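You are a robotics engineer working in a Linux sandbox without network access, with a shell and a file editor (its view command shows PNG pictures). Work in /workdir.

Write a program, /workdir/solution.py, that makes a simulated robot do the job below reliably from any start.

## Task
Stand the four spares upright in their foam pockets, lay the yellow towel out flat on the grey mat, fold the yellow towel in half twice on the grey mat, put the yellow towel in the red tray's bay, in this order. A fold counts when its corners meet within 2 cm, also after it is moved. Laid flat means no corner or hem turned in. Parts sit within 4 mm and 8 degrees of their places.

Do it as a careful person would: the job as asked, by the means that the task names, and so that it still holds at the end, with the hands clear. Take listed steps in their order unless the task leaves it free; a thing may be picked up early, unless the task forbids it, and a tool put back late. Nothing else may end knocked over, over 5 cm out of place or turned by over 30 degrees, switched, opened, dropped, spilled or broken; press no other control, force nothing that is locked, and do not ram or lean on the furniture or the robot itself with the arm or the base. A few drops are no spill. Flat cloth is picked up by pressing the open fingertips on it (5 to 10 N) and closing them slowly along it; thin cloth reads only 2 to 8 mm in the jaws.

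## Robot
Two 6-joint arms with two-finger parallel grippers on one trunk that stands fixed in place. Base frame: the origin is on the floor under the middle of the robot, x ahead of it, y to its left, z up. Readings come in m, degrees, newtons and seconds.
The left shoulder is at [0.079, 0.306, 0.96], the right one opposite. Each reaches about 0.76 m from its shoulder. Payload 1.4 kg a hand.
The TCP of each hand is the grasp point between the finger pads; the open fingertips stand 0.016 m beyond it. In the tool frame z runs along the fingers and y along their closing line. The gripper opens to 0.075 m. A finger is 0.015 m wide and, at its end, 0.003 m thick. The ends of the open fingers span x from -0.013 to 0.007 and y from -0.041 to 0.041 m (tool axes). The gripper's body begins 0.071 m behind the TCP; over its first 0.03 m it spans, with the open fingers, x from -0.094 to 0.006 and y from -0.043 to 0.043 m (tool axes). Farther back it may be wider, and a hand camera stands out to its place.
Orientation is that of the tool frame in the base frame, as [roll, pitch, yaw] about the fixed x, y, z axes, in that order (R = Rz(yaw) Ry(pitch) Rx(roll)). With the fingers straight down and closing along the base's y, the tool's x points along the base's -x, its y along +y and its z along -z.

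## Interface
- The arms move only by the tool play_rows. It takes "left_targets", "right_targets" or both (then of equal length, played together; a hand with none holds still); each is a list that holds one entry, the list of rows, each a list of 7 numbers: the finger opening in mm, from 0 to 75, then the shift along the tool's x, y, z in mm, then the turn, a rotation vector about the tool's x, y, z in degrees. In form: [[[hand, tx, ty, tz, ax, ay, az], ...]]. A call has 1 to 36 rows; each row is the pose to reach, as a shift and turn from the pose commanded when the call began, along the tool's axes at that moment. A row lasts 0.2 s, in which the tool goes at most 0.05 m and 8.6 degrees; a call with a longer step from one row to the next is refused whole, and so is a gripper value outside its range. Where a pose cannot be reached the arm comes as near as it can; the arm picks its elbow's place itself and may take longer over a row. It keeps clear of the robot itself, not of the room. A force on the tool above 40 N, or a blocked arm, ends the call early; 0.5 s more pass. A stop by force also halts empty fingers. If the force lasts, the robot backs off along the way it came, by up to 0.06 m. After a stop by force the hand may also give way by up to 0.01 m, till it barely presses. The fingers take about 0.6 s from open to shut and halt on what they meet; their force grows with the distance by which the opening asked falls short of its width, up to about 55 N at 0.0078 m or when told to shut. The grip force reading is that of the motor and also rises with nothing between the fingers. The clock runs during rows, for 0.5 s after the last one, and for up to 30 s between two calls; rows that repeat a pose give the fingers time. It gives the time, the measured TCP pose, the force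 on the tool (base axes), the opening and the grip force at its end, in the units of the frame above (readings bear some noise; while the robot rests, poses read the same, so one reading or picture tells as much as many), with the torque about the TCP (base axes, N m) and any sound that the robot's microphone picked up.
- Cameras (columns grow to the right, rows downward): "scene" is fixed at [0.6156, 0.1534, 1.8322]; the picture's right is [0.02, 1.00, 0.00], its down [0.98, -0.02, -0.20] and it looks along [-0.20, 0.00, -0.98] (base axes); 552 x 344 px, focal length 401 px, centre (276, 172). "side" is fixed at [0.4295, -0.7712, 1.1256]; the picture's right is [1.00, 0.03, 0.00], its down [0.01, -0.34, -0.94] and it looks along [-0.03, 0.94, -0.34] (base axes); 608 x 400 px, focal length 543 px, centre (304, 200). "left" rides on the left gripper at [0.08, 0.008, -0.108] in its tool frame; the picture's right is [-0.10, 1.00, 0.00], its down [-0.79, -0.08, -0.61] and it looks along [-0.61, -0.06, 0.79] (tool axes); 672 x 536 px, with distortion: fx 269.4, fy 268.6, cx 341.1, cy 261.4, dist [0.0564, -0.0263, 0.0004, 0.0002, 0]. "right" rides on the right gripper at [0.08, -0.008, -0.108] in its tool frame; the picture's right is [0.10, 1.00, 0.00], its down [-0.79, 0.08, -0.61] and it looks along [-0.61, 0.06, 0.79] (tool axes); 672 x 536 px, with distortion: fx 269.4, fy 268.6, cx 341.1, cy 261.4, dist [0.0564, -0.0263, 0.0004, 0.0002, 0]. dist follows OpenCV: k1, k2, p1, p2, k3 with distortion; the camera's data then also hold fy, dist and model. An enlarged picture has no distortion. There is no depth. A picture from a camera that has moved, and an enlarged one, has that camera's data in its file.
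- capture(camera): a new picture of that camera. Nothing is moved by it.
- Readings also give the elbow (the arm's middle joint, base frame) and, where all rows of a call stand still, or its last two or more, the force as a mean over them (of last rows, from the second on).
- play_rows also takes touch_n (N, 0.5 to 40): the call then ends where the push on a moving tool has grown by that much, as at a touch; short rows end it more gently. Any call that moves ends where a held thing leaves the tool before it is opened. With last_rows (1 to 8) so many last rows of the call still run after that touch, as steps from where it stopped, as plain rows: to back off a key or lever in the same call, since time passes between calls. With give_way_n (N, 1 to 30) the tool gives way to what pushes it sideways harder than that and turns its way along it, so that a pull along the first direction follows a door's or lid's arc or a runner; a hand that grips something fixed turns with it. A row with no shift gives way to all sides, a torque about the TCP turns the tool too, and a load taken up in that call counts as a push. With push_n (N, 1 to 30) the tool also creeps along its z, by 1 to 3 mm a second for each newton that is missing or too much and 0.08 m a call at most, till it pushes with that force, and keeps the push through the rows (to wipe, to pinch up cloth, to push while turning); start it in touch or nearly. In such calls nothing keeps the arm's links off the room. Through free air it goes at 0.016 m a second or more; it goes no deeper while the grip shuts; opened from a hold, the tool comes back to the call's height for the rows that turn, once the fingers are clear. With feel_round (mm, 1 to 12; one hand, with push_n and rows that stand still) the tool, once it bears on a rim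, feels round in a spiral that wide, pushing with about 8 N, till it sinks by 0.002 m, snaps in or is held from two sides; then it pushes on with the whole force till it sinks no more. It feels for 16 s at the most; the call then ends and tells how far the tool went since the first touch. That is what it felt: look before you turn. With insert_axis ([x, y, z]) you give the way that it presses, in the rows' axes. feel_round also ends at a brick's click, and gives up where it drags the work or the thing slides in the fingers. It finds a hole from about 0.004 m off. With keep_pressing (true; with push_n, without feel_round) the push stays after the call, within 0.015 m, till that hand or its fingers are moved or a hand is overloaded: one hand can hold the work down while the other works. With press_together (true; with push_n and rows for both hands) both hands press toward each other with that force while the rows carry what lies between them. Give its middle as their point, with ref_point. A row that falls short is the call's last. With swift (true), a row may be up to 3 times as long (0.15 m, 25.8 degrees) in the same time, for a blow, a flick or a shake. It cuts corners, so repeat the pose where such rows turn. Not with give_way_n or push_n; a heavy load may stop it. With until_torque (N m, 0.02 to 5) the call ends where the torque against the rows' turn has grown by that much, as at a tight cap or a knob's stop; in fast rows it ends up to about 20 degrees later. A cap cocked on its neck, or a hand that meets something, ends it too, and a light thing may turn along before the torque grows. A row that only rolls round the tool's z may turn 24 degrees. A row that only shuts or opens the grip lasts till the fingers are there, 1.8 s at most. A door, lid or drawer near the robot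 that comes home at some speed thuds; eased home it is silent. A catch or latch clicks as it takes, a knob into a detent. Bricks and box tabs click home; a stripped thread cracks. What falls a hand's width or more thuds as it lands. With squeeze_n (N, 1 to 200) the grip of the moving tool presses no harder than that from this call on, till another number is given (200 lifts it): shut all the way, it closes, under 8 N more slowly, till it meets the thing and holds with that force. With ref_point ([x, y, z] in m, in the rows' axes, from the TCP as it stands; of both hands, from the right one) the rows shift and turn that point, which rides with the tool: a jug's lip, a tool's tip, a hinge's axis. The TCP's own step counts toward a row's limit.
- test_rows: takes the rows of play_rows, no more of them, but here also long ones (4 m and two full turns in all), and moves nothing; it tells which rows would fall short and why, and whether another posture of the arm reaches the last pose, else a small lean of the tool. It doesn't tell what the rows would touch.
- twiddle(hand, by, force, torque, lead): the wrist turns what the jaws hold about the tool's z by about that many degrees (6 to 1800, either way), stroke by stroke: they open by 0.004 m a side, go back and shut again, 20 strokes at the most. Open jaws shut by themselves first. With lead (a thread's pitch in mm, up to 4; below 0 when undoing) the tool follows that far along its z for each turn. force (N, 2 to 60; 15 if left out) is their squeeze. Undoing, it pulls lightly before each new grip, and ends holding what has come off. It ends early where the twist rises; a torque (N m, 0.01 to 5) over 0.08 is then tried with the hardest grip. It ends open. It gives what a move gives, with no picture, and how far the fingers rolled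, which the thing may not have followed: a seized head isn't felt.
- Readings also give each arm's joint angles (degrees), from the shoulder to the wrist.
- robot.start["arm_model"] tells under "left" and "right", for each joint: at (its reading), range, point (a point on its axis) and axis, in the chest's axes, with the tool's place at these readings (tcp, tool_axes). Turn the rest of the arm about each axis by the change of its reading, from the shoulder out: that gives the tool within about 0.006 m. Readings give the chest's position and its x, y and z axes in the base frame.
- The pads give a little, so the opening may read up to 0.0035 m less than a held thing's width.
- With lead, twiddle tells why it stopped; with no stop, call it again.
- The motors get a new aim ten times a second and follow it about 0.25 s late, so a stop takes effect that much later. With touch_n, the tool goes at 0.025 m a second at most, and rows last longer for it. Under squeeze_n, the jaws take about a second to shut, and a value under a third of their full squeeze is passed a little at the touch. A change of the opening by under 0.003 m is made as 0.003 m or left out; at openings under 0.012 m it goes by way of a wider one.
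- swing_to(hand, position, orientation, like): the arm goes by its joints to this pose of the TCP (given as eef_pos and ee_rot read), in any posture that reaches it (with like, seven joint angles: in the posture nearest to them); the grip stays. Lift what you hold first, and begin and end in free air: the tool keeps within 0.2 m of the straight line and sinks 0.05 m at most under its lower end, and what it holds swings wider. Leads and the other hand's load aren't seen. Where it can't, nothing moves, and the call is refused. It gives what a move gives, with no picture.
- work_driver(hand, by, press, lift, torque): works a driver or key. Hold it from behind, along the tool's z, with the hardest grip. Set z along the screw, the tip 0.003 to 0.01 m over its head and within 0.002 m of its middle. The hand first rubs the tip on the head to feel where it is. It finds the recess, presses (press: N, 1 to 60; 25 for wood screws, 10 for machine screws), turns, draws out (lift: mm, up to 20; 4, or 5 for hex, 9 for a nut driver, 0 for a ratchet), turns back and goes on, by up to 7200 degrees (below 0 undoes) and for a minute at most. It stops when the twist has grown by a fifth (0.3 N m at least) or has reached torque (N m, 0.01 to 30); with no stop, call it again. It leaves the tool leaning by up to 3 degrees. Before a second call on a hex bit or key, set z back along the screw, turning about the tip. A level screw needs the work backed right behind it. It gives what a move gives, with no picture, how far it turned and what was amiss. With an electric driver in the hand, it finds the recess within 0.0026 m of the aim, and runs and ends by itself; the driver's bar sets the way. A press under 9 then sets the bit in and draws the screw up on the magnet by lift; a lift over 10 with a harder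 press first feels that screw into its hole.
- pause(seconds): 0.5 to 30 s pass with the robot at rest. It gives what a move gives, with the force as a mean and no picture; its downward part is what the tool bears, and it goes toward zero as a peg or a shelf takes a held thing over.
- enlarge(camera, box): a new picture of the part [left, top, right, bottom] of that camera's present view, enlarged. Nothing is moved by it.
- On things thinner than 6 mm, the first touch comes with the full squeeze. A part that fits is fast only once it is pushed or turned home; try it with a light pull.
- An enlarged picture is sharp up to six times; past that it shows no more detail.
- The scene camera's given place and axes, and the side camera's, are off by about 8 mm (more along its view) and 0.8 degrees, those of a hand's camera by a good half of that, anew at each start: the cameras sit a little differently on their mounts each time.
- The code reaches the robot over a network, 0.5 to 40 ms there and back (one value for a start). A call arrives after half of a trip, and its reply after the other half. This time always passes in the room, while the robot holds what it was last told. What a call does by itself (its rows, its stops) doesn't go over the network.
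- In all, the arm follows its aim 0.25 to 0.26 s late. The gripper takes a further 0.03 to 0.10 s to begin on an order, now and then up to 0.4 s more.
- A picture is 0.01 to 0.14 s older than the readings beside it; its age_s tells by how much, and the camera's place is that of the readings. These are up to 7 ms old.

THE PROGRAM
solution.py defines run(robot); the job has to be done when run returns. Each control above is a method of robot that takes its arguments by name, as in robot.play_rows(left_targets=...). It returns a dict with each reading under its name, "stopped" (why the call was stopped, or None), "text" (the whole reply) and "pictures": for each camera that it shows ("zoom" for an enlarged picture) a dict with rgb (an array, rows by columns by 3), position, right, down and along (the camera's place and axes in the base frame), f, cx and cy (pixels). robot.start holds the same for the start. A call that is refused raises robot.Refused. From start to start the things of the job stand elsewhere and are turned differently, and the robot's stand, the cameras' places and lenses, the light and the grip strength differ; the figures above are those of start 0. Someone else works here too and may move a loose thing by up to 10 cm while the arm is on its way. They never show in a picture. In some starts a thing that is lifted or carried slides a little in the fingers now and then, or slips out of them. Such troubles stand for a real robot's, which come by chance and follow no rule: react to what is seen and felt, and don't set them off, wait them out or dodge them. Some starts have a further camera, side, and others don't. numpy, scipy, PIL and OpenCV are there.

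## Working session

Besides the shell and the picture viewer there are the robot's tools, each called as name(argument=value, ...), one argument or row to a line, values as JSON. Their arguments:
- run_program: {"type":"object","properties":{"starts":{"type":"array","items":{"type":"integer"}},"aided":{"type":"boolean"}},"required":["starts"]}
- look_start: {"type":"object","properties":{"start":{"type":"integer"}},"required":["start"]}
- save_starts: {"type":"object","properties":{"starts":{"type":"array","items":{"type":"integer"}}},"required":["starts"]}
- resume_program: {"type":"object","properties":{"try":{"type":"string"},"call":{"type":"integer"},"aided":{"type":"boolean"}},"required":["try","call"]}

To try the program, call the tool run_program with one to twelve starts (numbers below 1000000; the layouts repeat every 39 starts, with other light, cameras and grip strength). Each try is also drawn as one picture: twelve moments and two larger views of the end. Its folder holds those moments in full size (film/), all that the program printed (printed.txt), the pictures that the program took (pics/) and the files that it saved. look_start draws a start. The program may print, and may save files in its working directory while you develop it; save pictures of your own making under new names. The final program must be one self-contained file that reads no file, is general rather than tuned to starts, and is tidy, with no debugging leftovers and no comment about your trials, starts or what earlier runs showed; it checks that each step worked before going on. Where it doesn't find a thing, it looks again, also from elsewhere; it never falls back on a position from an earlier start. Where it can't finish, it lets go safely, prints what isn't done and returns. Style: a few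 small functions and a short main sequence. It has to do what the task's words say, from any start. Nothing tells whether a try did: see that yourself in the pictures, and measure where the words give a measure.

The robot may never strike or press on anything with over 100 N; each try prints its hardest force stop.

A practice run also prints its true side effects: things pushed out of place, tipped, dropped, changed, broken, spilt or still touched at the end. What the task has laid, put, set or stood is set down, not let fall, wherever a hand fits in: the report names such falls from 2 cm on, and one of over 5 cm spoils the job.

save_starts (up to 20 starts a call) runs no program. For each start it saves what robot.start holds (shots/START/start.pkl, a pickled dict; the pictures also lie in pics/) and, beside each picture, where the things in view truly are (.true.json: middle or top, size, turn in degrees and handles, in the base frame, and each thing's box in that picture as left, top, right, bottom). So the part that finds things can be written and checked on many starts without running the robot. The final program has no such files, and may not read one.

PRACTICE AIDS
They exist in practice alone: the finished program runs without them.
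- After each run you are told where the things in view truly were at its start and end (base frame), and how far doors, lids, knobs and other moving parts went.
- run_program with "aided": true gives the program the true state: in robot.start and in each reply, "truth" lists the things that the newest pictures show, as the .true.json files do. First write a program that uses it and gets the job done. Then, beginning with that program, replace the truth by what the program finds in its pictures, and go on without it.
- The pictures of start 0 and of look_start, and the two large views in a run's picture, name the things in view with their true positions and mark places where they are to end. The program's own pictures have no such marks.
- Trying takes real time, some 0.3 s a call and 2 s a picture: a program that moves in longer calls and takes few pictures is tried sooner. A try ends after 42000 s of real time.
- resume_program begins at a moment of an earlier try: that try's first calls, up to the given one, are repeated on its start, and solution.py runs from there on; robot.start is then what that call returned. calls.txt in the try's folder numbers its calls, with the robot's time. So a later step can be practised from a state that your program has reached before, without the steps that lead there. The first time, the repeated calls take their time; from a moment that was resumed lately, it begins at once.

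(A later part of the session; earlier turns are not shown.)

```bash
cd /workdir; cat src/e_spare_sight.py src/f_spare_plans.py
```

```text
# ---------------------------------------------------------------- finding the spares

POCKET_PLAY = 0.00186
FAIR_FIT, GOOD_FIT = 0.85, 1.3  # of at most 2
HONEY, PRINTED = YELLOW | AMBER, UNSEEN << 1
POSTURES = ((0, 0), (0.26, 1), (0.4, 1), (np.pi / 2, 0), (np.pi / 2, 1), (np.pi, 0))  # lean, and whether it may vary


def section(size):
    """32 points anticlockwise round a circle or, if the size's sides differ, a rectangle."""
    ring = np.array([heading(k * np.pi / 16) for k in range(32)])
    return ring / (1 if size[0] == size[1] else np.abs(ring).max(1, keepdims=True)) * [size[0], size[1], 0] / 2


def edge_rows(starts, ends, inner, outer):
    return np.c_[(starts + ends) / 2, ends - starts, inner, outer]


def moved_edges(edges, pose):
    return np.c_[placed(pose, edges[:, :3]), edges[:, 3:6] @ pose[1].T, edges[:, 6:]]


def fit_pose(view, edges, pose, prior, reaches):
    """The pose near this one at which edge samples, given in its frame, fit the view; and the share that agrees.

    The reaches tell how far, in metres, each round of the fit looks for the edges."""
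    def model(x):
        return view.pose, moved_edges(edges, shifted(pose, x, pose[0]))

    sight = (pose[0] - view.pose[0]) @ pose[1]
    change, _, agreeing = fit_edges(view, model, prior, np.int32(np.multiply(reaches, view.focal[0] / norm(sight)) + 2))
    lengths = np.linalg.norm(np.cross(edges[:, 3:6], sight), axis=1)
    return shifted(pose, change, pose[0]), lengths[agreeing].sum() / lengths.sum()


def fit_foam(view, bench, spares, prior):
    """The foam's pose as its pockets and the tray round it show it, and the share of their edges that is seen."""
    for spare in spares:
        if spare.pose:
            hidden = cv2.convexHull(np.int32(view.project(placed(spare.pose, 1.04 * spare.hull))))
            cv2.fillConvexPoly(view.classes, hidden, UNSEEN)
    pose = bench.foam.pose
    edges = np.vstack([edge_rows(s.rim, np.roll(s.rim, -1, 0), [DULL] * 32, [DULL] * 32) for s in spares]
                      + [moved_edges(tray_edges(bench.tray, view.pose[0], 0.004), inverse(pose))])
    edges = edges[view.classes_at(view.project(placed(pose, edges[:, :3]))) != UNSEEN]
    if len(edges) < 20:
        raise Trouble("the foam is not in view")
    return fit_pose(view, edges, pose, prior, (0.006, 0.004, 0.002, 0.001, 0.0005))


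class Spare:
    """A spare: its shape as a mesh of coloured faces, the place of its pocket, and where it was last seen.

    Its surfaces run from the middle of its foot to that of its top, each to a share of its width and height."""

    def __init__(self, name, size, pocket, marks, surfaces, squeeze, crest=0.0, reversible=False):
        self.name, self.size, self.pocket, self.marks = name, np.array(size), pocket, marks
        self.squeeze, self.reversible, self.round, self.pose = squeeze, reversible, size[0] == size[1], None
        profile, colours = [np.zeros(2)], []
        for width, height, colour in surfaces:
            count = int(norm((profile[-1] - (width, height)) * [size[1] / 2, size[2]]) / 0.005) + 1
            profile += list(np.linspace(profile[-1], (width, height), count + 1)[1:])
            colours += [[colour] * 32] * count
        mesh = np.array([section(size) * width + (height - 0.5) * size[2] * Z for width, height in profile])
        self.quads = np.array([mesh[:-1], np.roll(mesh[:-1], -1, 1), np.roll(mesh[1:], -1, 1), mesh[1:]])
        self.middles = self.quads.mean(0)
        self.normals = np.cross(self.quads[2] - self.quads[0], self.quads[3] - self.quads[1]) / 2
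        self.sure = np.array(colours)
        self.maybe = np.select([self.sure & PRINTED > 0, self.sure == HONEY], [ANY, HONEY | WOOD], self.sure)
        self.sure &= ANY
        self.vivid = self.sure[0, 0] & ~DULL
        self.hull = np.vstack([section(size)[::2] + up * Z for up in np.linspace(-0.5, 0.5, 4) * size[2]])
        self.hull = np.vstack([self.hull, (size[2] / 2 + crest) * Z])
        self.rim = section(self.size + POCKET_PLAY) + pocket * Y

    def seat(self, foam):
        """The spare's pose in its pocket, from the pose of the foam's top."""
        return compose(foam, (np.array([0, self.pocket, POCKET_FLOOR - FOAM_TOP + self.size[2] / 2]), np.eye(3)))

    def is_seated(self, foam):
        if self.pose is None:
            return False
        off, R = compose(inverse(self.seat(foam)), self.pose)
        return norm(off[:2]) < 0.004 and off[2] < 0.007 and tilt(R[:, 2]) < 0.12 and (self.round or abs(R[0, 1]) < 0.12)

    def match(self, view, centres, turns, ground=None):
        """For each pose, the area of the faces that show in their colours less that of those that don't."""
        middles, normals = (v.reshape(-1, 3)[::3] for v in (self.middles, self.normals))
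        sure, maybe = self.sure.ravel()[::3], self.maybe.ravel()[::3]
        sight = (view.pose[0] - centres)[:, None] @ turns - middles
        points = centres[:, None] + middles @ turns.transpose(0, 2, 1)
        area = ((sight * normals).sum(2) / np.linalg.norm(sight, axis=2)).clip(0)
        if ground:
            area[ground.hides(points)] = 0
        classes = view.classes_at(view.project(points))
        return (area * (1 * (classes & sure > 0) - (classes & (maybe | UNSEEN) == 0))).sum(1), area @ (sure > 0)

    def likeness(self, view, ground, pose):
        gain, area = self.match(view, pose[0][None], pose[1][None], ground)
        return gain[0] / max(area[0], 1e-6)

    def search(self, view, seed, ground, lean, free):
        """The pose with this lean, resting on the ground near the seed, that best matches the view's colours."""
        random = np.random.default_rng(0)
        spins, azimuths = random.integers(0, 4, 240) * np.pi / 2, random.uniform(0, 2 * np.pi, 240)
        turns = Rotation.from_euler("zxz", np.c_[spins, np.full(240, lean), azimuths]).as_matrix()
        centres = seed + random.normal(0, 0.008, (240, 3))
        for scatter in (1.2, 0.8, 0.5, 0.3, 0.2, 0):
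            centres[:, 2] -= ground.gaps(centres[:, None] + 0.9 * self.hull @ turns.transpose(0, 2, 1)).min(1) - 0.002
            best = np.tile(np.argsort(-self.match(view, centres, turns)[0])[:10], 12)
            nudges = random.normal(0, scatter, (120, 6)) * (np.arange(120) >= 10)[:, None]
            centres = centres[best] + 0.003 * nudges[:, :3]
            turns = Rotation.from_rotvec([0.1 * free, 0.1 * free, 0.2] * nudges[:, 3:]).as_matrix() @ turns[best]
        return centres[0], turns[0]

    def edges(self, eye):
        """Samples of the outline, the borders between colours and the top's rim, for an eye in the spare's frame."""
        facing, rows = ((eye - self.middles) * self.normals).sum(2) > 0, []
        top = self.normals[..., 2] > 0.9 * np.linalg.norm(self.normals, axis=2)
        for k, shift in enumerate(((1, 0), (0, -1), (-1, 0), (0, 1))):
            starts, ends = self.quads[k], self.quads[(k + 1) % 4]
            open_to, sure, maybe, rim = (np.roll(v, shift, (0, 1)) for v in (facing, self.sure, self.maybe, top))
            border = (sure > 0) & (sure & self.sure == 0) | rim & ~top & (k == 2)
            outer = np.where(open_to, maybe, ANY & ~self.sure & ~self.vivid)
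            shown = facing & (self.sure > 0) & (starts != ends).any(2) & (~open_to | border) & (outer > 0)
            rows.append(edge_rows(starts[shown], ends[shown], self.maybe[shown], outer[shown]))
        return np.vstack(rows)

    def fit(self, view, ground, pose, wobble):
        """A score for the pose near this one at which the spare's edges fit a close view, and that pose."""
        for reaches in ((0.005, 0.004), (0.003, 0.002), (0.001, 0.0006, 0.0006)):
            edges = self.edges(placed(inverse(pose), view.pose[0]))
            edges = edges[~ground.hides(placed(pose, edges[:, :3]))]
            if len(edges) < 8:
                return 0.0, pose
            pose, support = fit_pose(view, edges, pose, spread(0.003, 0.003, 0.002, wobble), reaches)
        return support + self.likeness(view, ground, pose), pose

    def seek(self, view, ground, near, top):
        """The best fit of the spare near a point, where its top is expected in that direction."""
        fits = [(FAIR_FIT, None)]
        for lean, free in POSTURES:
            centre, found = self.search(view, near, ground, lean, free)
            for R in [found] + [found * [1, -1, -1]] * (lean == np.pi / 2):
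                if R[:, 2] @ top > 0 or not self.reversible:
                    score, pose = self.fit(view, ground, (centre, R), [0.015 + 0.1 * free] * 2 + [0.1])
                    change = norm(pose[1][:, 2] - top)
                    fits.append((score - 0.05 * free - 0.02 * change - min(0.1, 0.3 * change), pose))
        note("   find", self.name, near, [(round(np.degrees(tilt(f[1][1][:, 2]))), round(float(f[0]), 2)) for f in fits[1:]])  #dbg
        return max(fits, key=first)

    def find_again(self, view, ground):
        self.pose = self.seek(view, ground, self.pose[0], self.pose[1][:, 2])[1]
        return self.pose is not None

    def sightings(self, view, ground, others):
        """Places on the table, away from the others, where a wide view may show the spare; the likeliest first."""
        grid, found = level_grid(ground.table.centre + 0.03 * Z, ground.table.size - 0.04, 0.003), []
        masks = [(view.classes_at(view.project(grid)) & mark > 0).astype(np.float32) for mark in self.marks]
        peaks = np.max([cv2.GaussianBlur(m, (0, 0), 3.5) - 2 * cv2.GaussianBlur(m, (0, 0), 12) for m in masks], 0)
        for _ in range(8):
            for point in others:
                peaks[np.linalg.norm((grid - point)[..., :2], axis=2) < 0.028] = -1
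            others = [grid.reshape(-1, 3)[peaks.argmax()]]
            poses = [self.search(view, others[0], ground, lean, 0) for lean in (0, np.pi / 2)]
            found.append(max(((self.likeness(view, ground, pose), pose[0]) for pose in poses), key=first))
        return [centre for likeness, centre in sorted(found, key=first, reverse=True)
                if likeness > 0.3 and ground.table.outside(centre) < -0.015]


def make_spares():
    box = [(1, 0, GREEN), (1, 1, GREEN), (0.9, 1, GREEN), (0, 1, GREEN | PRINTED)]
    jar = [(1, 0, HONEY), (1, 0.705, HONEY), (1.005, 1, WHITE), (0.8, 1, WHITE), (0, 1, WHITE | PRINTED)]
    reel = [(1, 0, BLUE), (1, 0.06, BLUE), (1, 0.8, PRINTED), (1, 0.94, ANY & ~BLUE), (1, 1, BLUE), (0, 1, BLUE)]
    capacitor = [(1.02, 0, WHITE), (1.02, 0.98, WHITE), (0.91, 1.01, WHITE), (0, 1.01, DARK)]
    return [Spare("crimp box", (0.052, 0.028, 0.032), -0.028, [GREEN], box, 20),
            Spare("flux jar", (0.042, 0.042, 0.0333), 0.030, [WHITE, WHITE | AMBER], jar, 30),
            Spare("solder reel", (0.036, 0.036, 0.034), 0.084, [BLUE, BLUE | NAVY], reel, 30, reversible=True),
            Spare("capacitor", (0.030, 0.030, 0.050), -0.082, [WHITE, WHITE | DARK], capacitor, 30, crest=0.006)]


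# ---------------------------------------------------------------- planning a spare's move

YAWS = np.array([turn(Z * k * np.pi / 12) for k in range(24)])


def awkwardness(arm, points, turns):
    """How hard poses are for an arm, by their reach, their lean and the roll of the wrist."""
    out = (points - arm.base) * [1, 1, 0]
    reach = np.linalg.norm(out, axis=-1, keepdims=True)
    lean = np.clip(3.7 * (reach - 0.45), 0, 0.8)
    slant = np.linalg.norm(turns[..., 2] - np.sin(lean) * out / reach + np.cos(lean) * Z, axis=-1)
    roll = 1 + (turns[..., 0] * out / reach).sum(-1)
    return slant + 0.15 * roll ** 2 + 4 * (np.abs(reach[..., 0] - 0.36) - 0.1).clip(0)


def grasps(spare):
    """Poses of the fingertips in the spare's frame that come from above, with their prices and widths."""
    up = spare.pose[1][2]
    for closing in YAWS @ heading(bearing(np.cross(up, Z))) if spare.round else (X, Y, -X, -Y):
        for pitch in np.arange(-16, 16) * np.pi / 16:
            R = hand_down(closing, pitch)
            if abs(closing @ up) < 0.35 and R[:, 2] @ up < -0.55:
                depths = [(0, spare.size[2] - 0.027 if abs(pitch) < 0.3 else 0.011)]
                for price, depth in depths + [(0.5, 0.004)] * int(up[2] > 0.5):
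                    middle = np.clip(-3 * R[2, 2], -1, 1) * (spare.size[2] / 2 - depth) * Z
                    yield price, (middle + R @ [0.002, 0, 0.008], R), norm(spare.size * closing)


def spots(rig, spare, ground, hand, handy):
    """Clear level places on the mat and in the bay, with their prices; handy ones are in the right hand's reach."""
    grid = level_grid(rig.bench.mat.centre - 0.1 * Y, (0.39, 0.72), 0.015).reshape(-1, 3)
    tops = ground.at(grid[:, None] + np.vstack([section((size, size)) for size in (0.03, 0.06, 0.09)]))
    grid[:, 2] = tops.min(1)
    reach, passing = (np.linalg.norm((grid - rig.arm[h].base)[:, :2], axis=1) for h in (hand, "right"))
    prices = (np.linalg.norm(grid - spare.pose[0], axis=1) + 4 * (np.abs(reach - 0.36) - 0.06).clip(0)
              + 4 * (0.28 - grid[:, 0]).clip(0) + (passing > 0.47) * (99 if handy else 0.5) + 99 * (passing < 0.22)
              + 99 * (np.ptp(tops, axis=1) > 0.001) + 99 * (grid[:, 2] > BAY_FLOOR + 0.001)
              + (grid[:, 2] > TABLE + 0.001) * (0.3 if spare.pose[1][2, 2] > 0.8 else 0.8))
    for _ in range(8):
        best = prices.argmin()
        if prices[best] < 99:
            yield grid[best], prices[best]
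        prices[np.linalg.norm(grid - grid[best], axis=1) < 0.04] = 99


class Move:
    """A way for a hand to take a spare, and to put it in its "pocket", "stand" it or "lay" it somewhere else."""

    def __init__(self, rig, spare, hand, aim):
        self.rig, self.spare, self.hand, self.aim, self.arm = rig, spare, hand, aim, rig.arm[hand]
        self.ground = rig.terrain.including([other for other in rig.spares if other is not spare])
        self.grasp = self.target = self.width = self.opening = None

    def room(self, pose, opening, margin):
        return self.ground.gaps(placed(pose, hand_points(round(opening, 3))), margin).min()

    def holds(self, steady):
        """The best ways to take the spare; with steady, near to how the hand is turned now."""
        ways = []
        for price, grasp, width in grasps(self.spare):
            pose = compose(self.spare.pose, grasp)
            price += awkwardness(self.arm, *pose) + abs(pose[1][2, 1]) + steady * norm(pose[1] - self.arm.pose[1]) / 2
            if price < 3 and (self.aim != "pocket" or grasp[1][2, 2] < -0.97):
                for play, margin, extra in ((0.02, 0.008, 0), (0.014, 0.004, 0.25), (0.008, 0.002, 0.6)):
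                    if self.room(pose, width + play, margin) > 0.001:
                        ways.append((price + extra, grasp, width, width + play))
                        break
        ways.sort(key=first)
        return [way for way in ways[:80] if self.arm.reaches(compose(self.spare.pose, way[1]))]

    def targets(self, grasp, places):
        """Poses in which the spare, held like this, could be set down, with their prices."""
        rest = np.eye(3)
        if self.aim == "lay":
            rest = aligned(-at_height(grasp[1][:, 2], 0), Z)
        turns = self.rig.bench.foam.axes @ YAWS[::12 if self.aim == "pocket" and not self.spare.round else 1] @ rest
        for place, price in places:
            centre = place - (self.spare.hull @ rest[2]).min() * Z
            prices = price + awkwardness(self.arm, centre + turns @ grasp[0], turns @ grasp[1])
            prices += 2 * turns[:, :, 2] @ unit(at_height(centre - self.arm.base, 0))
            yield from ((p, (centre, R)) for p, R in zip(prices, turns))

    def choose(self, holds, least_room=0.001):
        """Settles on the easiest of these holds together with a target; tells whether there is one."""
        places = [(at_height(self.rig.bench.foam.point(0, self.spare.pocket), POCKET_FLOOR), 0)]
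        if self.aim != "pocket" and holds:
            places = list(spots(self.rig, self.spare, self.ground, self.hand, self.spare.pose[1][2, 2] > 0.8))
        ways = [(hold[0] + price, target, hold) for hold in holds for price, target in self.targets(hold[1], places)]
        tries = 0
        for _, target, (_, grasp, width, opening) in sorted(ways, key=first)[:4000]:
            pose = compose(target, grasp)
            if tries < 120 and self.room(pose, width + 0.008, 0.002 if self.aim == "pocket" else 0.01) > least_room:
                tries += 1
                if self.arm.reaches(pose):
                    self.grasp, self.target, self.width, self.opening = grasp, target, width, opening
                    note("plan", self.spare.name, self.hand, self.aim, f"price {_:.2f} tries {tries} pick tilt {np.degrees(tilt(-compose(self.spare.pose, grasp)[1][:, 2])):.0f} place tilt {np.degrees(tilt(-pose[1][:, 2])):.0f} open {opening - width:.3f}", target[0])  #dbg
                    return True
        return False

    def has_target(self):
        """Settles on a target that suits the way in which the spare is held; tells whether there is one."""
        return any(self.choose([(0, self.grasp, self.width, self.opening)], room) for room in (0.001, -0.004))

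    def route(self):
        """Poses that carry the spare low over the bench, round what stands high, to just above its target."""
        chain, start, end = self.arm.true, self.arm.pose[0], raised(compose(self.target, self.grasp), 0.03)
        shares = np.linspace(0, 1, int(norm(end[0] - start) / 0.04) + 3)[1:]
        turns = [chain.pose(self.arm.q + share * (chain.solve(end) - self.arm.q))[0][1] for share in shares]
        body = np.vstack([hand_points(round(self.width, 3)), placed(inverse(self.grasp), self.spare.hull)])
        routes = []
        for bend in np.linspace(-0.6, 0.6, 13):
            line = at_height(end[0] - start, 0)
            points = start + np.outer(shares, end[0] - start) + np.outer(np.sin(np.pi * shares), np.cross(line, Z) * bend)
            lifts = (0.015 - self.ground.gaps(points[:, None] + body @ np.transpose(turns, (0, 2, 1)), 0.015).min(1)).clip(0)
            points[:, 2] += ndimage.maximum_filter1d(lifts, 3)
            risk = (np.abs(np.linalg.norm((points - self.arm.base)[:, :2], axis=1) - 0.38) - 0.14).clip(0)
            risk += (self.ground.table.outside(points) + 0.05).clip(0)
            routes.append((points[:, 2].mean() + 2 * risk.mean() + 0.02 * abs(bend), list(zip(points, turns))))
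        route = min(routes, key=first)[1]
        return [(at_height(start, max(start[2], route[0][0][2])), self.arm.pose[1])] + route


def plan_move(rig, spare, near=None):
    """The move that takes the spare furthest on its way to its pocket, if there is one; near is a hand above it."""
    hands = sorted(HANDS, key=lambda hand: norm(rig.arm[hand].base - spare.pose[0]))
    aims = ("stand",) if spare.pose[1][2, 2] > 0.8 else ("stand", "lay")
    for aim, hand in [("pocket", "right")] + [(aim, hand) for aim in aims for hand in hands]:
        move = Move(rig, spare, hand, aim)
        if move.choose(move.holds(steady=hand == near)):
            return move
    raise Trouble(f"the {spare.name} cannot be taken where it lies")
```

```bash
cd /workdir; cat src/g_spare_moves.py src/h_outline.py src/i_cloth.py
```

```text
# ---------------------------------------------------------------- moving the spares

def places_to_look(rig, spare, last, wide):
    """Where a spare may be: where it last was, then where scene views of the board and beyond suggest."""
    others, bench = [s.pose[0] for s in rig.spares if s.pose], rig.bench
    if last:
        yield last[0]
    for centre in (bench.board.centre, None, bench.mat.centre, bench.tray.centre):
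        view = wide if centre is None else rig.overview(centre, 0.23)
        yield from spare.sightings(view, rig.terrain, others)[:3]


def locate(rig, spare, last, wide):
    """The pose of a spare as close scene views show it, or None."""
    board, best, tried = rig.bench.board, (0, None), []
    for near in places_to_look(rig, spare, last, wide):
        if all(norm(near - place) > 0.01 for place in tried):
            tried.append(near)
            top = unit(Z + unit(at_height(near - board.point(np.clip(board.local(near)[0], -0.1, 0.1), 0), 0)))
            best = max(best, spare.seek(rig.overview(near, 0.07), rig.terrain, near, top), key=first)
            if best[0] > GOOD_FIT:
                break
    return best[1]


def locate_from_hands(rig, spare):
    """The pose of a spare as the hands' cameras see it from a few places above the bench, or None."""
    for hand, ahead, aside in (("left", 0.3, 0.1), ("left", 0.3, -0.15), ("right", 0.3, 0.15), ("right", 0.3, -0.1)):
        rig.park([OTHER[hand]])
        rig.travel({hand: (at_height(rig.arm[hand].base + [ahead, aside, 0], 1.0), hand_down(Y))})
        view = rig.look(hand)
        places = spare.sightings(view, rig.terrain, [s.pose[0] for s in rig.spares if s.pose])
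        pose = max((spare.seek(view, rig.terrain, near, Z) for near in places), key=first, default=(0, None))[1]
        if pose:
            return pose
    return None


def survey(rig):
    """Maps the bench and finds the spares; returns those that are not in their pockets."""
    rig.park()
    bench, wide = rig.bench, rig.overview(rig.bench.mat.centre, 0.5)
    bench.follow(wide)
    close, rig.terrain = rig.overview(bench.foam.centre, 0.13), Terrain(bench, rig.spares)
    last = {spare: spare.pose for spare in rig.spares}
    for spare in rig.spares:
        spare.pose = spare.seat(bench.foam.pose)
        if spare.likeness(close, rig.terrain, spare.pose) < 0.2 or not spare.find_again(close, rig.terrain):
            spare.pose = None
    (centre, R), share = fit_foam(close, bench, rig.spares, spread(0.003, 0.003, 1e-4, 1e-4, 1e-4, 0.01))
    note("survey foam", ((centre - bench.foam.centre) * 1000).round(1), round(share, 2))  #dbg
    bench.tray = Rect(at_height(centre - FOAM_SHIFT * R[:, 0], TRAY_RIM), bearing(R[:, 0]), TRAY_SIZE)
    rig.terrain = Terrain(bench, rig.spares)
    rig.terrain.heap_up(wide, YELLOW, 0.075)
    rig.terrain.heap_up(wide, NAVY, 0.14)
    for spare in rig.spares:
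        spare.pose = spare.pose or locate(rig, spare, last[spare], wide)
    for spare in rig.spares:
        spare.pose = spare.pose or locate_from_hands(rig, spare)
    tell(rig, "survey")  #dbg
    return [spare for spare in rig.spares if not spare.is_seated(bench.foam.pose)]


def close_look(rig, hand, centre, radius=0.055):
    return rig.enlarge(hand, rig.look(hand), centre, radius)


def way_up(pose, height):
    """The pose of a hand that is drawn back by this much, upward between the planes of its fingers."""
    closing = pose[1][:, 1]
    return pose[0] + height * unit(Z - closing[2] * closing), pose[1]


def approach(rig, spare):
    """Brings a hand above the spare and looks at it until the plan holds; returns the move."""
    move = plan_move(rig, spare)
    for _ in range(4):
        hand, aimed = move.hand, compose(spare.pose, move.grasp)
        rig.park([OTHER[hand]])
        rig.arm[hand].opening = move.opening
        rig.travel({hand: way_up(aimed, 0.05)})
        if not spare.find_again(close_look(rig, hand, spare.pose[0]), rig.terrain):
            break
        tell(rig, "approach", spare)  #dbg
        move = plan_move(rig, spare, near=hand)
        goal = compose(spare.pose, move.grasp)
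        if move.hand == hand and norm(goal[0] - aimed[0]) < 0.015 and norm(goal[1] - aimed[1]) < 0.6:
            return move
    raise Trouble(f"the {spare.name} is not where it was seen")


def holds_spare(arm):
    return arm.opening == 0 and arm.width > 0.02


def look_at_hold(move, radius=0.055):
    """Measures how the spare sits in the fingers, where it may have slid or swung; returns the view."""
    arm, spare = move.arm, move.spare
    if not holds_spare(arm):
        raise Trouble(f"the {spare.name} is not in the fingers")
    view = close_look(move.rig, move.hand, compose(arm.pose, inverse(move.grasp))[0], radius)
    expected, pad = compose(arm.pose, inverse(move.grasp)), placed(arm.pose, -0.008 * Z)
    best = FAIR_FIT, expected
    for swing, slide in itertools.product((0, 0.3, -0.3, 0.7, -0.7), (0, 0.007, -0.007)):
        guess = shifted(expected, np.r_[-slide * Z, swing * arm.pose[1][:, 1]], pad)
        best = max(best, spare.fit(view, move.rig.terrain, guess, [0.06] * 3), key=first)
        if best[0] > 1.5:
            break
    spare.pose = best[1]
    move.grasp, move.width = compose(inverse(spare.pose), arm.pose), arm.width
    note("   hold", round(best[0], 2), (arm.pose[1].T @ (spare.pose[0] - expected[0]) * 1000).round(1), np.degrees(arm.pose[1].T @ angle_of(spare.pose[1] @ expected[1].T)).round(1), arm.width); tell(move.rig, "hold", spare)  #dbg
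    return view


def pick_up(move):
    rig, hand, goal = move.rig, move.hand, compose(move.spare.pose, move.grasp)
    rig.move({hand: [way_up(goal, 0.025), goal]}, step=0.015, opening=move.opening)
    rig.settle({hand: goal}, 0.004, 1)
    if norm(move.arm.pose[0] - goal[0]) > 0.008:
        raise Trouble(f"the fingers did not get round the {move.spare.name}")
    rig.grip([hand], 0.0, squeeze_n=move.spare.squeeze)
    move.grasp = compose(inverse(move.spare.pose), move.arm.pose)
    move.grasp[0][:] -= move.grasp[1][:, 1] * (move.grasp[1][:, 1] @ move.grasp[0])
    rig.lift([hand], 0.022, step=0.012)
    look_at_hold(move)


def release(move, play):
    move.rig.grip([move.hand], min(0.075, move.arm.width + play))
    move.rig.lift([move.hand], 0.05, step=0.02)


def set_down(move):
    """Sets the spare down on a clear place, and looks how it has come to rest."""
    rig, hand, spare = move.rig, move.hand, move.spare
    if not move.has_target():
        raise Trouble(f"there is no place for the {spare.name} as it is held")
    rig.move({hand: move.route()}, step=0.042)
    look_at_hold(move)
    goal = compose(move.target, move.grasp)
    rig.move({hand: [raised(goal, 0.008), raised(goal, -0.002)]}, step=0.008)
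    rig.settle({hand: raised(goal, -0.002)}, 0.004, 1)
    spare.pose = compose(move.arm.pose, inverse(move.grasp))
    release(move, 0.014)
    spare.find_again(close_look(rig, hand, spare.pose[0]), rig.terrain)
    tell(rig, "released", spare)  #dbg


def way_in(move, foam, toe):
    """Poses of the hand that lean the spare over a point of its foot's edge, the toe, dip that into the pocket,
    slide it against the pocket's wall, stand the spare up about it and push it home."""
    spare, poses = move.spare, []
    centre, R = compose(spare.seat(foam), (0 * Z, move.rig.bench.foam.axes.T @ move.target[1]))
    pivot, axis = centre + R @ (toe - spare.size[2] / 2 * Z), R @ np.cross(Z, unit(toe / spare.size ** 2))
    B, D, O, L = P["back"], P["dip"], P["over"], P["lean"]
    for ahead, up, lean in ((-B, 0.007, L), (-B, -D, L), (O, -D, L), (O, -D - 0.001, 0.7 * L), (O, -D - 0.002, 0.4 * L),
                            (0.7 * O, -D - 0.003, 0.15 * L), (0.4 * O, -D - 0.005, 0), (0, -0.018, 0)):
        shift = (FOAM_TOP - POCKET_FLOOR + up) * Z + ahead * R @ (2 * toe / spare.size)
        poses.append(compose(shifted((centre, R), np.r_[shift, lean * axis], pivot), move.grasp))
    return poses


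def toes(move):
    """The points of the foot's edge with which the hand can lead the spare into its pocket, the best first."""
    found = []
    for toe in section(move.spare.size)[4::8] if not move.spare.round else section(move.spare.size)[::4]:
        dipped = way_in(move, move.rig.bench.foam.pose, toe)[1]
        if move.room(dipped, move.width, 0.002) > -0.002 and move.arm.reaches(dipped, 0.035):
            found.append((P["order"](), toe))
    return [toe for _, toe in sorted(found, key=first)]


def see_foam(move):
    """The foam's pose, from a view that also shows how the spare is held."""
    view = look_at_hold(move, 0.075)
    foam, share = fit_foam(view, move.rig.bench, move.rig.spares, spread(0.003, 0.003, 0.001, 0.003, 0.003, 0.008))
    note("   line", round(share, 2), "foam", ((foam[0] - move.rig.bench.foam.centre) * 1000).round(1))  #dbg
    if share < 0.15:
        raise Trouble("the foam is not where it was seen")
    return foam


def insert(move):
    """Leads the spare into its pocket and lets go once it is seen to stand there; tells whether it does."""
    rig, hand, spare = move.rig, move.hand, move.spare
    for attempt in range(TRIALS):
        new_trial()  #dbg
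        choices = toes(move) if move.has_target() else []
        if not choices:
            break
        toe = choices[attempt % len(choices)]
        rig.move({hand: move.route() + way_in(move, rig.bench.foam.pose, toe)[:1]}, step=0.042)
        way = way_in(move, see_foam(move), toe)
        before = move.grasp  #dbg
        rig.move({hand: way}, step=0.003)
        foam = see_foam(move)
        trial_report(move, foam, toe, way, before, len(choices))  #dbg
        if spare.is_seated(foam) and attempt >= MIN_TRIALS - 1:
            release(move, 0.009)
            return True
        rig.lift([hand], 0.028, step=0.01)
    return False


def seat_spare(rig, spare):
    """Moves the spare, from one hand to the other and upright as needed, until it stands in its pocket."""
    for _ in range(6):
        if not spare.pose:
            break
        move = approach(rig, spare)
        try:
            pick_up(move)
            if move.aim == "pocket":
                if insert(move):
                    return
                move.aim = "stand"
            set_down(move)
        except Trouble:
            abandon(move)
            raise
    raise Trouble(f"the {spare.name} did not get to its pocket")


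def abandon(move):
    """Sets a spare that is still held down on what lies under it, and takes the hand away."""
    if holds_spare(move.arm):
        points = placed(compose(move.arm.pose, inverse(move.grasp)), move.spare.hull)
        move.rig.lift([move.hand], -move.ground.gaps(points).min(), step=0.008)
    release(move, max(0.01, move.width - move.arm.width))


def stand_spares(rig):
    """Stands every spare in its pocket; tells whether they all are."""
    failures = dict.fromkeys(rig.spares, 0)
    for _ in range(12):
        loose = survey(rig)
        if not loose:
            return True
        if rig.t > LIMIT: return False  #dbg
        for spare in sorted(loose, key=lambda s: (s.pose is None, failures[s])):
            try:
                seat_spare(rig, spare)
            except Trouble as trouble:
                print("Trying again:", trouble)
                note("TROUBLE", rig.t, trouble)  #dbg
                failures[spare] += 1
                break
            if rig.t > LIMIT: break  #dbg
    return not survey(rig)


# ---------------------------------------------------------------- the towel's outline

TOWEL_SIZE = (0.275, 0.37)
LAYER = 0.003


class Corner:
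    """A point of the outline, the two edges that leave it, and how far it is from a crisp right angle."""

    def __init__(self, point, edges, flaw):
        self.point, self.edges, self.flaw = point, edges, flaw
        self.inward = unit(edges[0] + edges[1])


class Outline:
    """The outline of the towel in a view, as points every 2 mm, anticlockwise."""

    def __init__(self, view, height=TABLE + LAYER):
        mask = cv2.morphologyEx((view.classes == YELLOW).astype(np.uint8), cv2.MORPH_OPEN, np.ones((3, 3)))
        mask = cv2.resize(cv2.GaussianBlur(mask * 255, (0, 0), 0.7), None, fx=3, fy=3)
        contours = cv2.findContours((mask > 128).astype(np.uint8), cv2.RETR_EXTERNAL, cv2.CHAIN_APPROX_NONE)[0]
        if not contours:
            raise Trouble("the towel is not in view")
        pixels = (max(contours, key=cv2.contourArea)[:, 0] - 1) / 3
        ring = ndimage.gaussian_filter1d(view.on_level(pixels, height), 2, axis=0, mode="wrap")
        area = np.cross(ring, np.roll(ring, -1, 0))[:, 2].sum() / 2
        ring, self.area = ring[::int(np.sign(area))], abs(area)
        way = np.r_[0, np.cumsum(np.linalg.norm(np.diff(ring, axis=0), axis=1))]
        self.points = np.transpose([np.interp(np.arange(0, way[-1], 0.002), way, c) for c in ring.T])
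        self.view, self.centre = view, self.points.mean(0)

    def corners(self):
        """The outline's jutting points, the crispest first."""
        def edge(sign):
            near, middle, far = (np.roll(self.points, -sign * k, 0) for k in (3, 11, 20))
            along = (far - near) / np.linalg.norm(far - near, axis=1, keepdims=True).clip(1e-6)
            return along, sum(np.abs(np.cross(along, p - near)[:, 2]) for p in (middle, self.points))

        (ahead, bend_ahead), (behind, bend_behind) = edge(1), edge(-1)
        angle = np.arctan2(np.cross(ahead, behind)[:, 2], (ahead * behind).sum(1)) % (2 * np.pi)
        flaw = np.abs(angle - np.pi / 2) / 0.3 + (bend_ahead + bend_behind) / 0.006
        best = (flaw == ndimage.minimum_filter1d(flaw, 21, mode="wrap")) & (angle < 2.6)
        found = [Corner(self.points[i], (ahead[i], behind[i]), flaw[i]) for i in np.flatnonzero(best)]
        return sorted(found, key=lambda corner: corner.flaw)

    def bulk(self, point):
        """How much of the ground round a point the towel covers."""
        near = level_grid(point, (0.2, 0.2), 0.005)
        near = near[np.linalg.norm(near - point, axis=2) < 0.1]
        return np.mean(self.view.classes_at(self.view.project(near)) == YELLOW)

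    def tip(self, outward):
        return self.points[(self.points @ outward).argmax()]

    def nearest(self, point):
        return self.points[np.linalg.norm(self.points - point, axis=1).argmin()]

    def box(self):
        """The smallest rectangle round the outline, with its first axis nearest to x."""
        centre, size, degrees = cv2.minAreaRect(self.points[:, :2].astype(np.float32) * 1000)
        quarters = round(degrees / 90)
        size = np.roll(size, quarters) / 1000
        return Rect([*np.divide(centre, 1000), self.centre[2]], np.radians(degrees - 90 * quarters), size)

    def exposure(self, corner, edge):
        """How much of the hem that leaves a corner along this edge can be followed in the picture, from 0 to 1."""
        along, aside = np.arange(0.02, 0.2, 0.002), np.arange(-22, 23) * 0.001
        grid = corner.point + along[:, None, None] * edge + aside[None, :, None] * np.cross(Z, edge)
        tone = self.view.sample(self.view.tone, self.view.project(grid))
        shade = ndimage.gaussian_filter(tone[..., 2] + 0.3 * tone[..., 1], (2.5, 0.5))
        line, step = np.abs(shade - ndimage.median_filter(shade, (1, 13))), np.abs(np.gradient(shade, axis=1))
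        total = -300 * np.abs(aside)
        for i, evidence in enumerate(np.minimum(np.maximum(line, 2 * step) / 0.07, 1)):
            total = evidence + (np.maximum(total, ndimage.maximum_filter1d(total, 3) - 0.3) if i % 2 else total)
        return total.max() / len(along)


# ---------------------------------------------------------------- taking cloth

INSET = 0.014  # how far from a corner its hem is pinched


class Pinch:
    """A way to take a hem: one finger on the mat outside it, the other pressing on the cloth, tab beyond it.

    The hand's camera is to point to the side of camera if it can. In a steady pinch the hand follows the
    closing, so that the pressing finger keeps its place and shifts no layer of the cloth."""

    def __init__(self, rig, hand, hem, inward, camera=None, layers=1, tab=0.024, steady=False, cost=0.0):
        arm, gap = rig.arm[hand], P["gap"] if steady else 0.011
        self.hand, self.tab, self.steady, self.opening, self.cost = hand, tab, steady, tab + gap, np.inf
        self.inward = unit(at_height(inward, 0))
        self.hem = at_height(hem, rig.terrain.at(hem + 0.01 * self.inward))
        camera, ways = arm.base - self.hem if camera is None else camera, []
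        for closing in (self.inward, -self.inward):
            wrong_side = hand_down(closing)[:, 0] @ camera < 0
            for pitch, lean in itertools.product(np.arange(-5, 6) * 0.14, (0, 0.1, 0.2, -0.1)):
                ways.append((cost + abs(pitch) + 3 * abs(lean) + wrong_side, closing, pitch, lean))
        for price, closing, pitch, lean in sorted(ways, key=first):
            lean += np.arctan2(layers * LAYER, self.opening)
            R = turn(np.cross(self.inward, Z) * lean) @ hand_down(closing, pitch)
            up = np.sin(lean) * self.opening / 2 + abs(np.sin(pitch)) * 0.008
            pose = self.hem + self.inward * (tab - gap) / 2 + up * Z, R
            room = rig.terrain.gaps(placed(pose, hand_points(round(self.opening, 3))), 0.002).min()
            if room > -0.006 and arm.reaches(pose) and arm.reaches((pose[0] + 0.02 * (self.inward + Z), R), 0.06):
                self.cost, self.pose, self.closing = price, pose, closing
                break

    def check(self, view):
        """Makes sure by the hand's view that the towel is still there; a steady pinch takes its hem from it."""
        steps = np.arange(-0.025, 0.025, 0.0005)
        yellow = view.classes_at(view.project(self.hem + LAYER * Z + np.outer(steps, self.inward))) == YELLOW
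        note("   hem", round(steps[yellow.argmax()] * 1000, 1), yellow.mean().round(2))  #dbg
        if not yellow.any() or self.steady and yellow.all():
            raise Trouble("the towel is not where it was seen")
        if self.steady and abs(steps[yellow.argmax()]) < 0.012:
            shift = steps[yellow.argmax()] * self.inward
            self.hem, self.pose = self.hem + shift, (self.pose[0] + shift, self.pose[1])


def hem_pinch(rig, hand, corner, edge, **options):
    """The pinch of one of a corner's edges, close to the corner."""
    inward = corner.inward - edge * (corner.inward @ edge)
    return Pinch(rig, hand, corner.point + INSET * edge, inward, **options)


def corner_pinch(rig, hand, corner):
    """The easiest way for this hand to take the corner."""
    ways = [Pinch(rig, hand, corner.point, corner.inward, tab=0.03)]
    if ways[0].cost > 0.3:
        ways += [hem_pinch(rig, hand, corner, edge, cost=0.15) for edge in corner.edges]
    return min(ways, key=lambda pinch: pinch.cost)


def holds_cloth(arm):
    return arm.opening == 0 and arm.width > 0.0009


def check_hold(rig, hands):
    if not all(holds_cloth(rig.arm[hand]) for hand in hands):
        raise Trouble("the towel is not in the fingers")


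def close_on_cloth(rig, pinches):
    """Presses the open fingers down and closes them slowly."""
    steps = int((max(pinch.opening for pinch in pinches) - 0.014) / 0.004) + 1
    press = np.r_[0.5, 0.85, np.linspace(0.9, 1.1, steps + 4)][:, None] * -P["press"] * Z
    paths, openings = {}, {}
    for pinch in pinches:
        arm, (p, R) = rig.arm[pinch.hand], pinch.pose
        low = at_height(p, min(p[2], arm.pose[0][2]) - 0.0015)
        widths = np.r_[[pinch.opening] * 2, np.linspace(pinch.opening, 0.014, steps + 1), 0, 0, 0]
        follow = pinch.steady * P["follow"] * (pinch.opening - np.maximum(widths, 0.006)) / 2
        paths[pinch.hand] = [arm.true.solve((low + s * pinch.inward, R), arm.q, arm.true.safe) for s in follow]
        openings[pinch.hand] = widths
    rig.play(paths, openings, {hand: press for hand in paths})
    rig.grip(list(paths), 0.0, squeeze_n=200)


def take(rig, *pinches):
    """Carries out pinches and lifts the cloth a little."""
    if any(pinch.cost == np.inf for pinch in pinches):
        raise Trouble("the towel's hem cannot be reached")

    def above(height):
        return {pinch.hand: raised(pinch.pose, height) for pinch in pinches}

    for pinch in pinches:
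        rig.arm[pinch.hand].opening = pinch.opening
        note("pinch", pinch.hand, rel(rig, pinch.hem), pinch.inward, round(pinch.cost, 2), pinch.steady, pinch.tab)  #dbg
    rig.travel(above(0.06), squeeze_n=200)
    for pinch in pinches:
        pinch.check(rig.look(pinch.hand))
    rig.move(above(0.025), step=0.025)
    rig.settle(above(0.025), 0.004, 1)
    if any(norm(rig.arm[hand].pose[0] - goal[0]) > 0.02 for hand, goal in above(0.025).items()):
        raise Trouble("the hand did not get to the towel's hem")
    rig.move(above(0.0), step=0.007)
    if LOOKS and pinches[0].steady: [rig.look(p.hand) for p in pinches]  #dbg
    close_on_cloth(rig, pinches)
    if LOOKS and pinches[0].steady: [rig.look(p.hand) for p in pinches]; glance(rig, "closed")  #dbg
    rig.move({p.hand: (rig.arm[p.hand].pose[0] + 0.03 * Z + 0.012 * p.inward, p.pose[1]) for p in pinches}, 0.015)
    if not all(holds_cloth(rig.arm[pinch.hand]) for pinch in pinches):
        rig.move(above(0.012), step=0.015)
        let_go(rig, {pinch.hand: -pinch.inward for pinch in pinches})
        raise Trouble("the pinch missed the towel")


def carry(rig, ways, step=0.03):
    if rig.move(ways, step):
        check_hold(rig, ways)
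        raise Trouble("a move with the towel was stopped")
    check_hold(rig, ways)


def let_go(rig, outward):
    """Opens the hands a little and takes them up and outward, so that the ends that they held lie down."""
    rig.grip(list(outward), max(rig.arm[hand].width for hand in outward) + 0.013)
    ways = {}
    for hand, direction in outward.items():
        p, R = rig.arm[hand].pose[0], rig.arm[hand].aim[1]
        ways[hand] = [(p + out * direction + up * Z, R) for out, up in ((0.008, 0.014), (0.02, 0.035), (0.02, 0.06))]
    rig.move(ways, step=0.015)


def put_down(rig):
    """Lowers whatever part of the towel is still held onto the middle of the mat, and lets go."""
    holding = [hand for hand in HANDS if holds_cloth(rig.arm[hand])]
    for hand in holding[:1]:
        rig.grip([OTHER[hand]], 0.03)
        rig.park([OTHER[hand]])
        (p, R), middle = rig.arm[hand].pose, work_centre(rig) - 0.03 * X
        rig.move({hand: [(at_height(p, max(p[2], TABLE + 0.3)), R), (middle - 0.08 * SIDE[hand] * Y + 0.42 * Z, R),
                         (middle + 0.12 * SIDE[hand] * Y + 0.025 * Z, R)]})
        let_go(rig, {hand: SIDE[hand] * Y})


def work_centre(rig):
    """Where the towel is to lie: on the mat, between the tray and the board, as near the robot as there is room."""
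    bench = rig.bench
    near = max(0.30, bench.mat.corners()[:, 0].min() + 0.02)
    y = (bench.tray.corners()[:, 1].max() + bench.board.corners()[:, 1].min()) / 2
    return np.array([near + TOWEL_SIZE[0] / 2, y, TABLE])


def see_towel(rig, free=HANDS):
    """Parks the free hands and finds the towel's outline, in a view that holds all of it."""
    rig.park(free)
    outline = Outline(rig.overview(work_centre(rig) - 0.03 * X, 0.27))
    if not outline.view.holds(outline.view.project(outline.points), 3).all():
        outline = Outline(rig.overview(Outline(rig.overview(work_centre(rig), 0.5)).box().centre, 0.27))
    report(rig, outline)  #dbg
    return outline
```

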